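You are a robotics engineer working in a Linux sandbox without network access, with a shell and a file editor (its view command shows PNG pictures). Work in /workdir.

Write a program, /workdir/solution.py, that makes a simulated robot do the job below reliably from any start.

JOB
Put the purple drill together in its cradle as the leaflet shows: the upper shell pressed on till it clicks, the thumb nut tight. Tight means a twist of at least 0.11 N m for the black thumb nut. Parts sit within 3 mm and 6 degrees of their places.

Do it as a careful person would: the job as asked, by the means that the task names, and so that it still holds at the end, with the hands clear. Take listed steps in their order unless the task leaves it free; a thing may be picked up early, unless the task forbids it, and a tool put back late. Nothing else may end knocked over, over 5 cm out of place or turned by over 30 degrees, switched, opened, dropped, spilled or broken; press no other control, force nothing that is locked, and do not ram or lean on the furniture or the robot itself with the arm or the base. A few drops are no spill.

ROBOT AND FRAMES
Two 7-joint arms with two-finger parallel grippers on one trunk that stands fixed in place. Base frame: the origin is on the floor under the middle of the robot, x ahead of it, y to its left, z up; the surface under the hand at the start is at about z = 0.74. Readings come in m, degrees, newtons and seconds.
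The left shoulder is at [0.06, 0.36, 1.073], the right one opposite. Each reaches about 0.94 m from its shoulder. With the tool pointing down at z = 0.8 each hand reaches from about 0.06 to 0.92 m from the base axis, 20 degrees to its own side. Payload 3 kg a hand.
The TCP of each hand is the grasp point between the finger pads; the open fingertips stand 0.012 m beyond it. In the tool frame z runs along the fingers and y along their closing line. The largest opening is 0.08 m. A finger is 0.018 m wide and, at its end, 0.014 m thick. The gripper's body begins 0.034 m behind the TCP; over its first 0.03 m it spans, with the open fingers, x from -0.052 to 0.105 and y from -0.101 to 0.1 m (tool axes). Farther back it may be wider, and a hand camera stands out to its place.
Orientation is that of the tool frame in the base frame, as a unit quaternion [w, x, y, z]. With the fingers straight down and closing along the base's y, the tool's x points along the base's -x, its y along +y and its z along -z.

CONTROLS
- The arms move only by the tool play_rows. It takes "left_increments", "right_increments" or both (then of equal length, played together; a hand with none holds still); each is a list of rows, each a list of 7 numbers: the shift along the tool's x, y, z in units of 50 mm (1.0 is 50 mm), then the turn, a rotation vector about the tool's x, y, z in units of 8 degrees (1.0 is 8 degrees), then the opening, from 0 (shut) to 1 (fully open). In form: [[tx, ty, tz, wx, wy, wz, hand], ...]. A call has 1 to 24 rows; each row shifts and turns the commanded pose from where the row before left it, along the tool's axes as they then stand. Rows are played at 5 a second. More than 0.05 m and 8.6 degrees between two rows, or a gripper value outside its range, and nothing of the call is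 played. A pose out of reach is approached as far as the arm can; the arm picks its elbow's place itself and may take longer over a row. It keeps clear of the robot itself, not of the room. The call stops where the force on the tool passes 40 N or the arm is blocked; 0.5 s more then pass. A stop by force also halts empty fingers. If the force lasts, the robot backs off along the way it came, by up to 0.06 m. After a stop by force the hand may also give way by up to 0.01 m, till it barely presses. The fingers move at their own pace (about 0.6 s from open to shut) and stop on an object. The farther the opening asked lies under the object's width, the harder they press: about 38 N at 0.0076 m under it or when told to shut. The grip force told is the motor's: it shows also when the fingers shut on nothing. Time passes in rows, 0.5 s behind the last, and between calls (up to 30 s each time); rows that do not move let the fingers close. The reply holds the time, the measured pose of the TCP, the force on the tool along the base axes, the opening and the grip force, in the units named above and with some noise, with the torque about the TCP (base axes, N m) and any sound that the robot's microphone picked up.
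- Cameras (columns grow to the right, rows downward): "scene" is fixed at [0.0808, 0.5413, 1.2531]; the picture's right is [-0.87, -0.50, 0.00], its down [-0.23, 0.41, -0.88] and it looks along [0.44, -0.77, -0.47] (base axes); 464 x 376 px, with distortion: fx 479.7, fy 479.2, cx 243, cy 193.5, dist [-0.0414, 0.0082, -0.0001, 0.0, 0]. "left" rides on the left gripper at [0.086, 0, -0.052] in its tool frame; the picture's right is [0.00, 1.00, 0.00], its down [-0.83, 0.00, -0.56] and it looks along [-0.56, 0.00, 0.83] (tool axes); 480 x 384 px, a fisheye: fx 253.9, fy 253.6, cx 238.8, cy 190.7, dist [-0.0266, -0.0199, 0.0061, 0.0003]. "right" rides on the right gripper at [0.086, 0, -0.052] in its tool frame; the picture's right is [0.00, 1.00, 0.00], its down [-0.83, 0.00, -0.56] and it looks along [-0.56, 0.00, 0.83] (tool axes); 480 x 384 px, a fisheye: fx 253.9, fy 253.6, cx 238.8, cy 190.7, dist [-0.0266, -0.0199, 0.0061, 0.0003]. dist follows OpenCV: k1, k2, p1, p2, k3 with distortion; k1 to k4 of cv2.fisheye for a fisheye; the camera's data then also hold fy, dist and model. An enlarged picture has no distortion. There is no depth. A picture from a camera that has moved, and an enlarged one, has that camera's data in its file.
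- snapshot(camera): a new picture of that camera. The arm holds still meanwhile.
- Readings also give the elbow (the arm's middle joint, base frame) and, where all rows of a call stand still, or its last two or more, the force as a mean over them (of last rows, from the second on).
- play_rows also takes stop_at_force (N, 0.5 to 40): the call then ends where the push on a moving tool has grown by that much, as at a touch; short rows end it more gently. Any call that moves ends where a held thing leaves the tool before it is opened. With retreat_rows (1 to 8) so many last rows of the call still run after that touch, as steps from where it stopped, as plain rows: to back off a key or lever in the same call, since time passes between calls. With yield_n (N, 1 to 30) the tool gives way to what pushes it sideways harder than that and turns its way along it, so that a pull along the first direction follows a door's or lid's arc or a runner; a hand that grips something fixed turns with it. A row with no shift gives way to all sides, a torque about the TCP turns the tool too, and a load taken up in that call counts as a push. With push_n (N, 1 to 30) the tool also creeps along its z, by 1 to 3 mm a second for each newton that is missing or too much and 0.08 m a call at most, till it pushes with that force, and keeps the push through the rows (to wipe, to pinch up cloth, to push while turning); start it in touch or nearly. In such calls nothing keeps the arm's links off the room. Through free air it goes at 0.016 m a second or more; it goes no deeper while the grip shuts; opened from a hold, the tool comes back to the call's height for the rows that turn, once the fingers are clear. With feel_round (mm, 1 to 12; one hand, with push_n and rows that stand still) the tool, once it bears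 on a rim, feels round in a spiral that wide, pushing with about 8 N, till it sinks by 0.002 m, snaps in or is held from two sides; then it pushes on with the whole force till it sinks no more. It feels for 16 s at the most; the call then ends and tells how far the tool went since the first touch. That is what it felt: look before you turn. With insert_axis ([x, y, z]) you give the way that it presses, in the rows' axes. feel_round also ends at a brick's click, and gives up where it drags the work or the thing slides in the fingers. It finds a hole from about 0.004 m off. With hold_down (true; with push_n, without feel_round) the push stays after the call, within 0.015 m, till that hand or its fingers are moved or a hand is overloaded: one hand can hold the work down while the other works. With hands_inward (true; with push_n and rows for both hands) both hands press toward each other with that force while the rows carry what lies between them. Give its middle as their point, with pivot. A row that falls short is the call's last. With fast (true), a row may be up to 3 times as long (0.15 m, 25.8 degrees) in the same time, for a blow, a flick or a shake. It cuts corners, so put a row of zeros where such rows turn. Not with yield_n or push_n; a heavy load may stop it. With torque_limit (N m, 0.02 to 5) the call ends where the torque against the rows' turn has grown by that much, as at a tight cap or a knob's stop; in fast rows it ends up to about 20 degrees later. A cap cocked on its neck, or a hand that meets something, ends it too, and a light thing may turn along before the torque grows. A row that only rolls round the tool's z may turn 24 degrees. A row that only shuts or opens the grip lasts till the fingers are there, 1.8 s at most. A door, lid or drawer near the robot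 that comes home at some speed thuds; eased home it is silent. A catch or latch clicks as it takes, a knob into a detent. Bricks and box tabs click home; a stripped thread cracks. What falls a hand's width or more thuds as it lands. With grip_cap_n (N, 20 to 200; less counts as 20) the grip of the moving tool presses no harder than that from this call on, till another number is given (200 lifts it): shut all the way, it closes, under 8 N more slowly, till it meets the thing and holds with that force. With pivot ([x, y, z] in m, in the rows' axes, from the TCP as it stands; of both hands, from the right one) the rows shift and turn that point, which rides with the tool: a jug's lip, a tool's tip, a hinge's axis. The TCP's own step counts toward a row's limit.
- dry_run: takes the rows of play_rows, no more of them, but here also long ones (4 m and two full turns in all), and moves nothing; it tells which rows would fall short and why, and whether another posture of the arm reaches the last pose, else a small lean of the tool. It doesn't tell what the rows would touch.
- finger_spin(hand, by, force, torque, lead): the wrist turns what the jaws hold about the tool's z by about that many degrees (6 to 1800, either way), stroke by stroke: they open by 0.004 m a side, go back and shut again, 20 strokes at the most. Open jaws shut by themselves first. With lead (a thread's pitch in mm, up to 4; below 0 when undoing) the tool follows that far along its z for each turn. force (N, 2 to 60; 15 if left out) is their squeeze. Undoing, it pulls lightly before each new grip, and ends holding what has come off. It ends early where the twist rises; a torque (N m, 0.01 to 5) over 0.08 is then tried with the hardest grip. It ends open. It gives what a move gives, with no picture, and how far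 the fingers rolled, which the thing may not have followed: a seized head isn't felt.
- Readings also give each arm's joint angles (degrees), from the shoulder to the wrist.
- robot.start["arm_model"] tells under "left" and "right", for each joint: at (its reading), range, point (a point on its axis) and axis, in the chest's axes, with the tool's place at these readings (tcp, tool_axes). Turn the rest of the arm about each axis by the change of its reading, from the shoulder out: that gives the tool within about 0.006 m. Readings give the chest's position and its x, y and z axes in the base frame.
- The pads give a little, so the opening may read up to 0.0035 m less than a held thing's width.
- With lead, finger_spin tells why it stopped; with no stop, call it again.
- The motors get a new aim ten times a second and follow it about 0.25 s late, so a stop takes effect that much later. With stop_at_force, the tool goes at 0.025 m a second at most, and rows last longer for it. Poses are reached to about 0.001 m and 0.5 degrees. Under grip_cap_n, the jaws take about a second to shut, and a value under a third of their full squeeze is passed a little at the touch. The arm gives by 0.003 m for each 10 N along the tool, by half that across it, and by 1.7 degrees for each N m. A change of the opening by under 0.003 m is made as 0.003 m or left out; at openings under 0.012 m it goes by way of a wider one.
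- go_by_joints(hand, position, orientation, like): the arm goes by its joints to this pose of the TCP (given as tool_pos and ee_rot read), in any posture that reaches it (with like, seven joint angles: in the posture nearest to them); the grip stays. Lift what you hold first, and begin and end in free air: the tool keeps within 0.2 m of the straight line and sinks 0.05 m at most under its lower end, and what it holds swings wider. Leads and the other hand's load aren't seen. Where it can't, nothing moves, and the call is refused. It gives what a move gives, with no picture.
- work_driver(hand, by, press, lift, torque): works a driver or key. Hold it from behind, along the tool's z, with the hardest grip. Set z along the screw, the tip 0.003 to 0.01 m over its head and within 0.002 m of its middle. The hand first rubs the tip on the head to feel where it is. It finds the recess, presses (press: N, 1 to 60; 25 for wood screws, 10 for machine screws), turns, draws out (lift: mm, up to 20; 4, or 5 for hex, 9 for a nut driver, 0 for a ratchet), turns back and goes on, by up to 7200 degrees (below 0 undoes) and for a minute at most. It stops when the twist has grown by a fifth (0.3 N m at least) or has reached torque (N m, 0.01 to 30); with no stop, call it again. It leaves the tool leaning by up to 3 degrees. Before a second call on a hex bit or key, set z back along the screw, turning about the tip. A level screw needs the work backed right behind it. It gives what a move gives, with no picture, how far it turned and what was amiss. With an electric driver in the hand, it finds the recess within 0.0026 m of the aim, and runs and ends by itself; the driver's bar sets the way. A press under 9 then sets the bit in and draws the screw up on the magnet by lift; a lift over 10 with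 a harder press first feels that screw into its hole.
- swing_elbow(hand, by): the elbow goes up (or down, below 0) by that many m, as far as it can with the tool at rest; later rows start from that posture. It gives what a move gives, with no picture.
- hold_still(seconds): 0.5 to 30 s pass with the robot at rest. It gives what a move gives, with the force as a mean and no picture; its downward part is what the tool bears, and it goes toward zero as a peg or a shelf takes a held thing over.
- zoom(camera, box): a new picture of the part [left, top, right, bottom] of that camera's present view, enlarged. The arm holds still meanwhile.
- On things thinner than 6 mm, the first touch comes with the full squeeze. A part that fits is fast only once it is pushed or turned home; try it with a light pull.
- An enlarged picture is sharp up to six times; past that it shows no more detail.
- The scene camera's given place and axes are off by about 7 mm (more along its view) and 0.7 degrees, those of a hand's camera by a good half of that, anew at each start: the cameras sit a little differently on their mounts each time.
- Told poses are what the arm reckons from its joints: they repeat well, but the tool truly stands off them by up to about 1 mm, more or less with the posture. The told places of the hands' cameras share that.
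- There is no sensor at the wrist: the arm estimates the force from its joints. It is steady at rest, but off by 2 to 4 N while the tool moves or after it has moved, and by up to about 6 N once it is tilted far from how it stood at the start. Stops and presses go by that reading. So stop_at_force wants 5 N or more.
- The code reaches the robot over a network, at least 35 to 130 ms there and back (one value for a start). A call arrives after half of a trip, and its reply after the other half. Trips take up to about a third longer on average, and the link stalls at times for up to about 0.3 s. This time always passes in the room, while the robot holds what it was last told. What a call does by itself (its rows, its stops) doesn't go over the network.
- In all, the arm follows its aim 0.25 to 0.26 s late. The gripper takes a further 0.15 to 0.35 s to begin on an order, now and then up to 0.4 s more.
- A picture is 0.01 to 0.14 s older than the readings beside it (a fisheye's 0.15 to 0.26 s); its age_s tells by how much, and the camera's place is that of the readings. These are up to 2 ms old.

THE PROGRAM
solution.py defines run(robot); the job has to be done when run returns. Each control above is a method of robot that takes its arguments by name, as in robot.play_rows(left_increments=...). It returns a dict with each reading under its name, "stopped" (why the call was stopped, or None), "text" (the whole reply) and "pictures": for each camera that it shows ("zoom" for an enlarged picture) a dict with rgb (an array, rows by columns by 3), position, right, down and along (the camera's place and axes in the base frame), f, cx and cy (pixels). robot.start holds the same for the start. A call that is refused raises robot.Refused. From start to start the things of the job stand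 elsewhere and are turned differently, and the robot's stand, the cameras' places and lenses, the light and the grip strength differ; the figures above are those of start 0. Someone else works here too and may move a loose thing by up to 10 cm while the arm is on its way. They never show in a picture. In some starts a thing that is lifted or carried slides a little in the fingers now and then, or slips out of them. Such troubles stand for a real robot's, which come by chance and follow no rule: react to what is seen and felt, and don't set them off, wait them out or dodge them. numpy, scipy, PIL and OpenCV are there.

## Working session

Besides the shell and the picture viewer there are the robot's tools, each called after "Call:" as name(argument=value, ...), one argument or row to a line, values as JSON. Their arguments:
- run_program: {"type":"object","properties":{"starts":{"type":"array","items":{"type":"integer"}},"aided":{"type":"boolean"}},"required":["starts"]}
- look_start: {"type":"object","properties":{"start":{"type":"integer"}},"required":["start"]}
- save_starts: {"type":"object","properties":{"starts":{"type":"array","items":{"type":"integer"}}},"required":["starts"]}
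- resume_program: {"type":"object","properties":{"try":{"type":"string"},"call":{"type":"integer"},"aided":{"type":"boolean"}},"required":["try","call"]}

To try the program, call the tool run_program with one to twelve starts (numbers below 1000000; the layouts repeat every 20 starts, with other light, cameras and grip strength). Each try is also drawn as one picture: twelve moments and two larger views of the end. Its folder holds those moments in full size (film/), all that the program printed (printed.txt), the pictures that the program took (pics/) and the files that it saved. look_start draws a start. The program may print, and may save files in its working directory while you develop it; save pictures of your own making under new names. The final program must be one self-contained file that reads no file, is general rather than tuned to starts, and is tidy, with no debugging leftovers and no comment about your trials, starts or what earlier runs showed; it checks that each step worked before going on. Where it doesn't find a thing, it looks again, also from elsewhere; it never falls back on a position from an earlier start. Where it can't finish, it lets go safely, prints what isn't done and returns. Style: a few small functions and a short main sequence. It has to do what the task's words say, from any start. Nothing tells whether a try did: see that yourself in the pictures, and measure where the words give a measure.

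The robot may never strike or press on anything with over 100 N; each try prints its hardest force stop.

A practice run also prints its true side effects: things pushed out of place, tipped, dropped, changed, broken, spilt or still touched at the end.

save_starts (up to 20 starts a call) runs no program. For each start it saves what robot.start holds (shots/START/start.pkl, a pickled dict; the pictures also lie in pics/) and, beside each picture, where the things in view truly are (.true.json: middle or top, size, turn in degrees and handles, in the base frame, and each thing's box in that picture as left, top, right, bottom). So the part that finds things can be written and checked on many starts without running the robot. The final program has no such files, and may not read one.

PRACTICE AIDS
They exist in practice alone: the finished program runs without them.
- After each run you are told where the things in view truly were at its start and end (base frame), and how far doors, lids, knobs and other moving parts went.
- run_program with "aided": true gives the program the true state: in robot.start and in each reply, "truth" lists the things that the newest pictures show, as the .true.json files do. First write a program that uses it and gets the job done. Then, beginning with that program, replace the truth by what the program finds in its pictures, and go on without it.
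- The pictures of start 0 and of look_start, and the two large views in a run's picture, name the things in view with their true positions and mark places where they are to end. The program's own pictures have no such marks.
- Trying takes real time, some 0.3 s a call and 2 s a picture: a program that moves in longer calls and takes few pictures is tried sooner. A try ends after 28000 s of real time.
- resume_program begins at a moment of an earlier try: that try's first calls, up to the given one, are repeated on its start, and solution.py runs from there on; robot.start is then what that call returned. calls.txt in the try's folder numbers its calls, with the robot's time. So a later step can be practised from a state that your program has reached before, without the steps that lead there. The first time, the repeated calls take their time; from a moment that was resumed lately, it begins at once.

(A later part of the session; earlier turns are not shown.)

View /workdir/tmp/a.png

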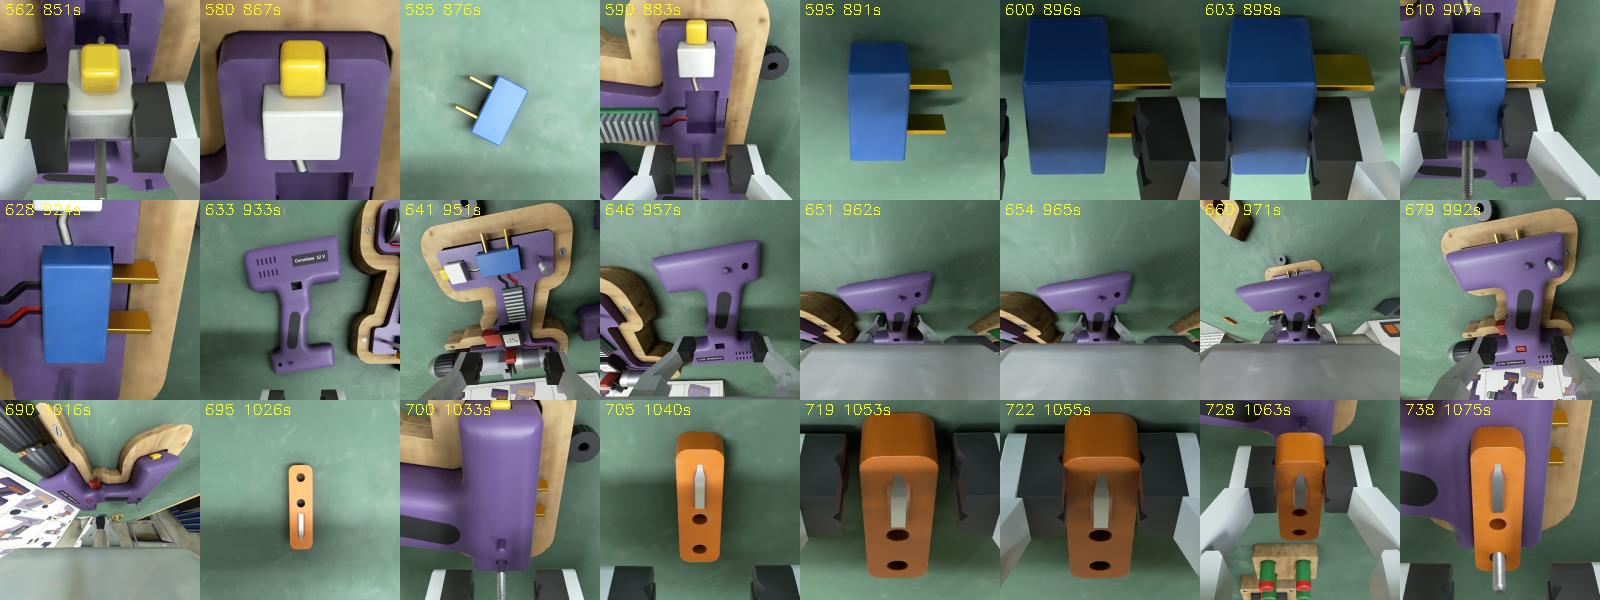

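View /workdir/tmp/b.png

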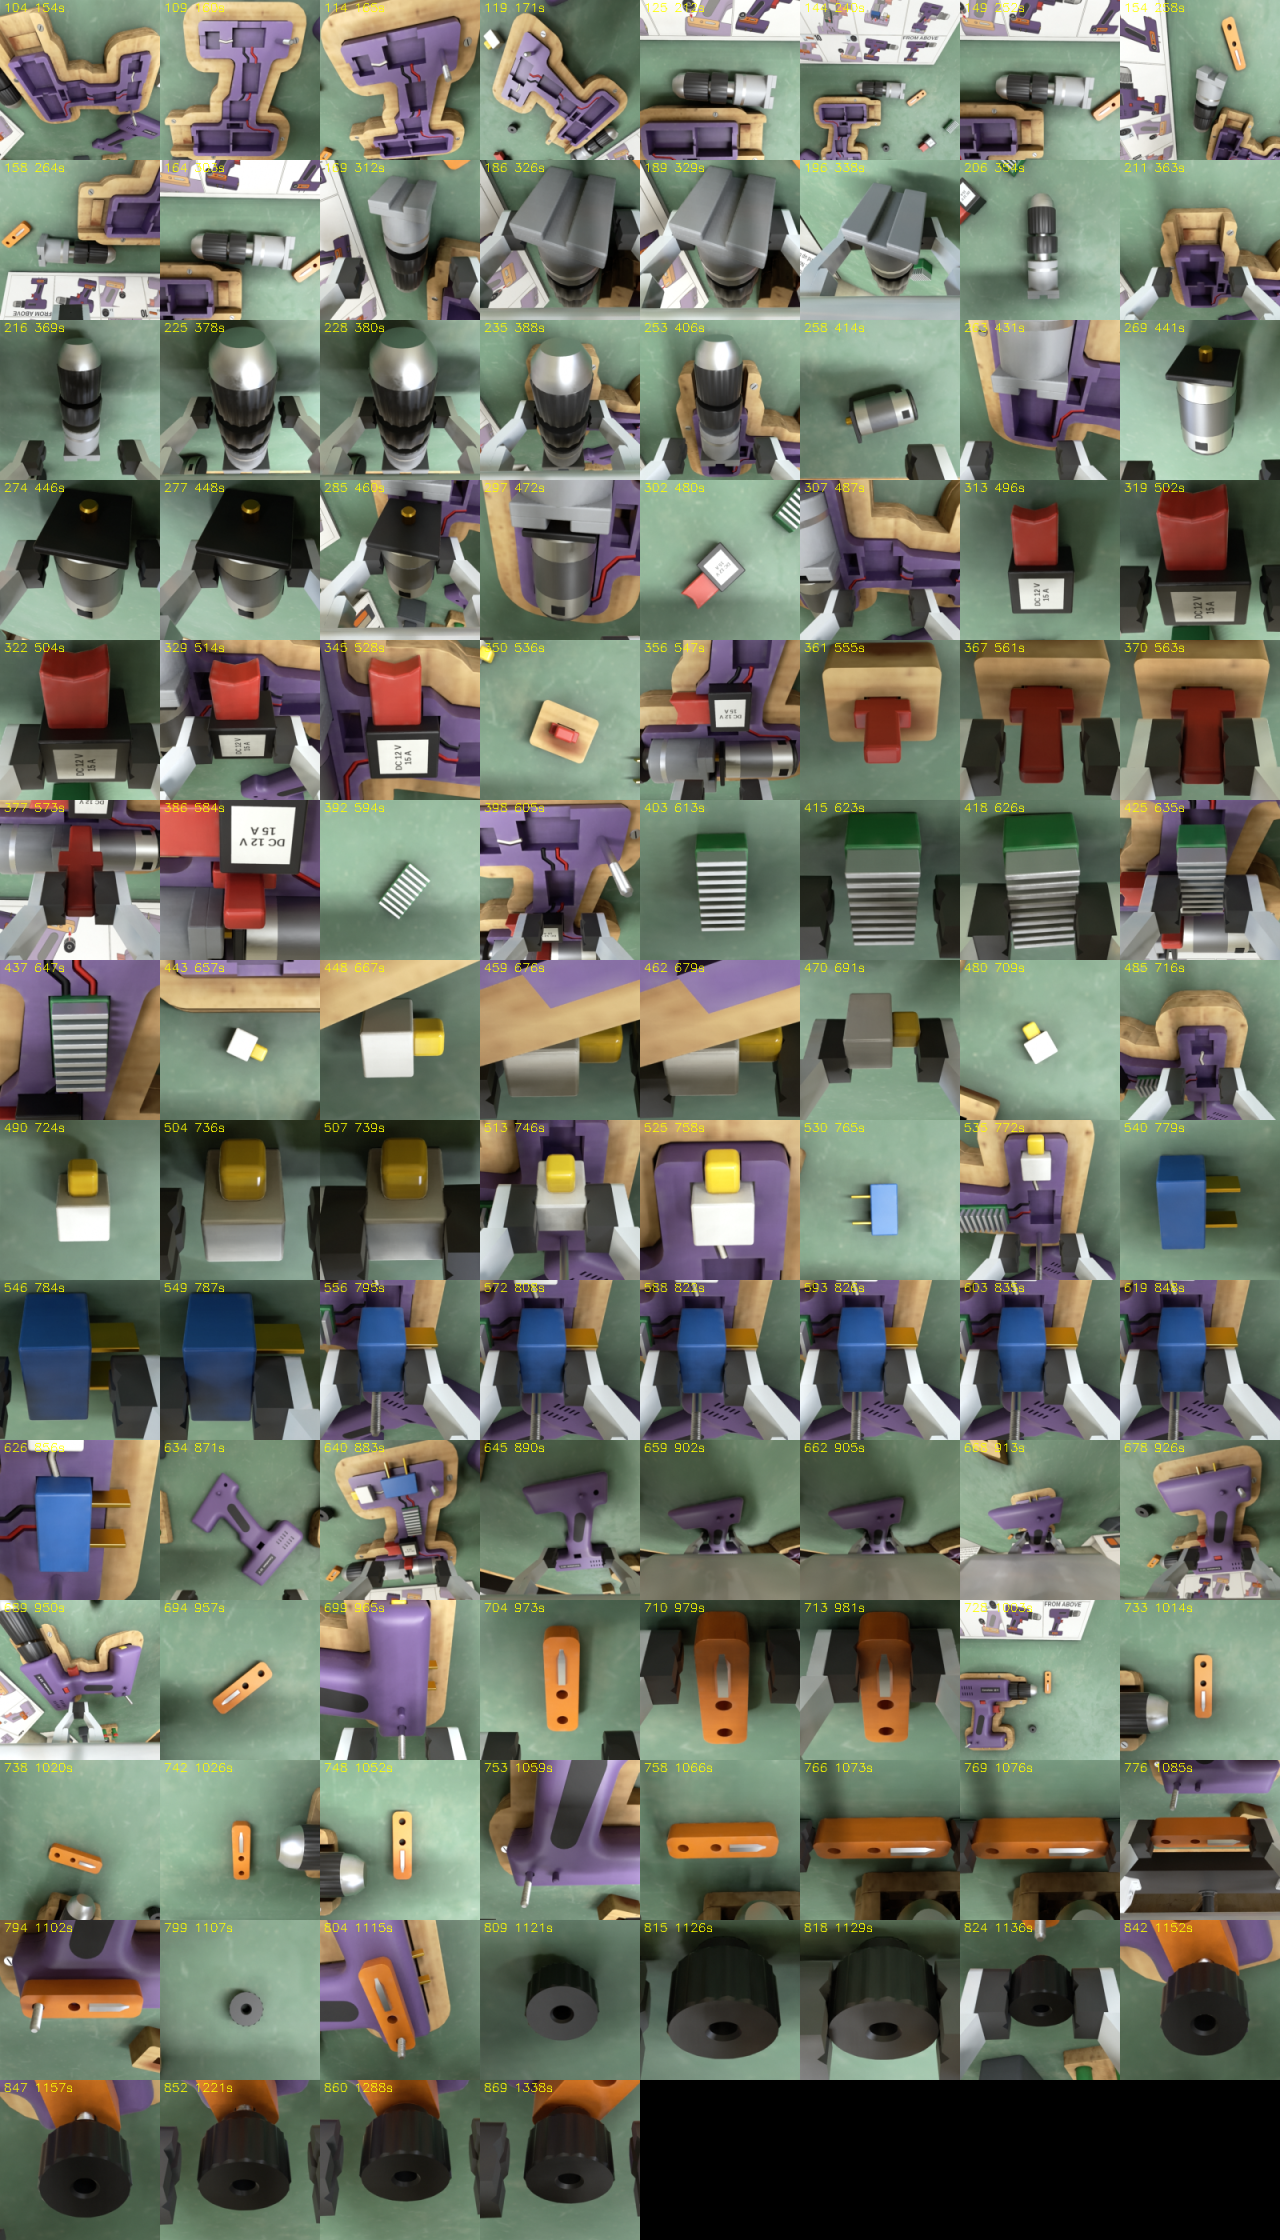

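View /workdir/runs/045_start259/film.png

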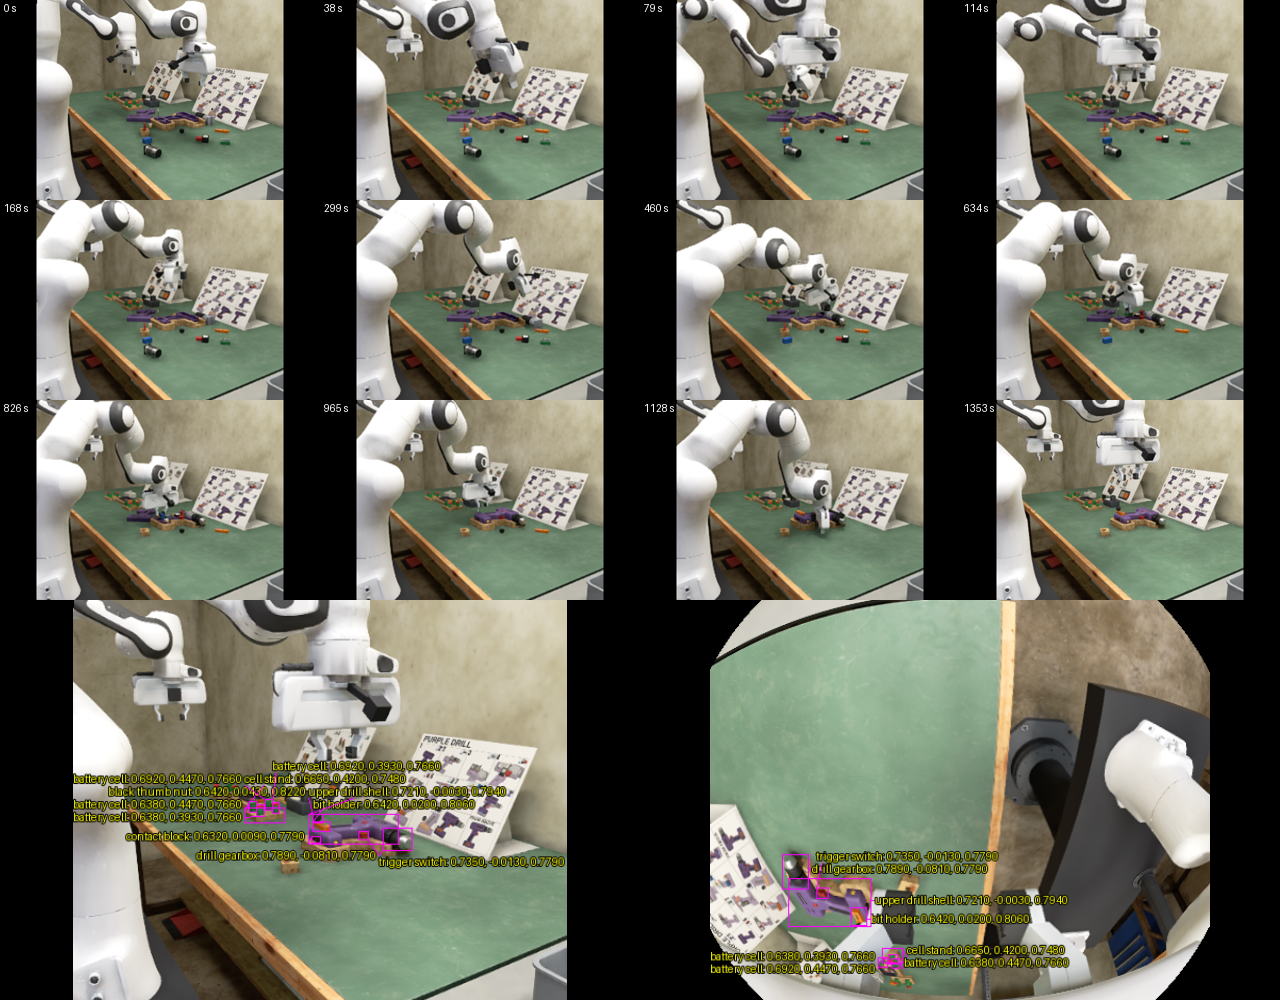

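```bash
cd /workdir && cmp solution.py runs/045_start252/solution.py && echo same && wc -l solution.py && python -m py_compile solution.py && echo ok && grep -nE "open\(|pickle|imwrite|truth|np\.save|np\.load" solution.py; for d in runs/045_*; do echo "== $d"; cat $d/printed.txt | tail -8; done
```

```text
same
1790 solution.py
ok
== runs/045_start252
Mishap: the speed board is not where it was
The drill is together.
== runs/045_start253
The drill is together.
== runs/045_start254
The drill is together.
== runs/045_start255
The drill is together.
== runs/045_start256
The drill is together.
== runs/045_start257
Mishap: the contact block slipped out of the fingers
The drill is together.
== runs/045_start258
The drill is together.
== runs/045_start259
Mishap: the right arm was stopped: stopped in row 6 (right hand): the held thing left the tool; the commanded pose is now the measured one
The drill is together.
== runs/045_start263
Mishap: the right arm was stopped: stopped in row 17 (right hand): the held thing left the tool; the commanded pose is now the measured one
The drill is together.
== runs/045_start270
Mishap: the right arm was stopped: stopped in row 3 (right hand): the held thing left the tool; the commanded pose is now the measured one
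The drill is together.
```

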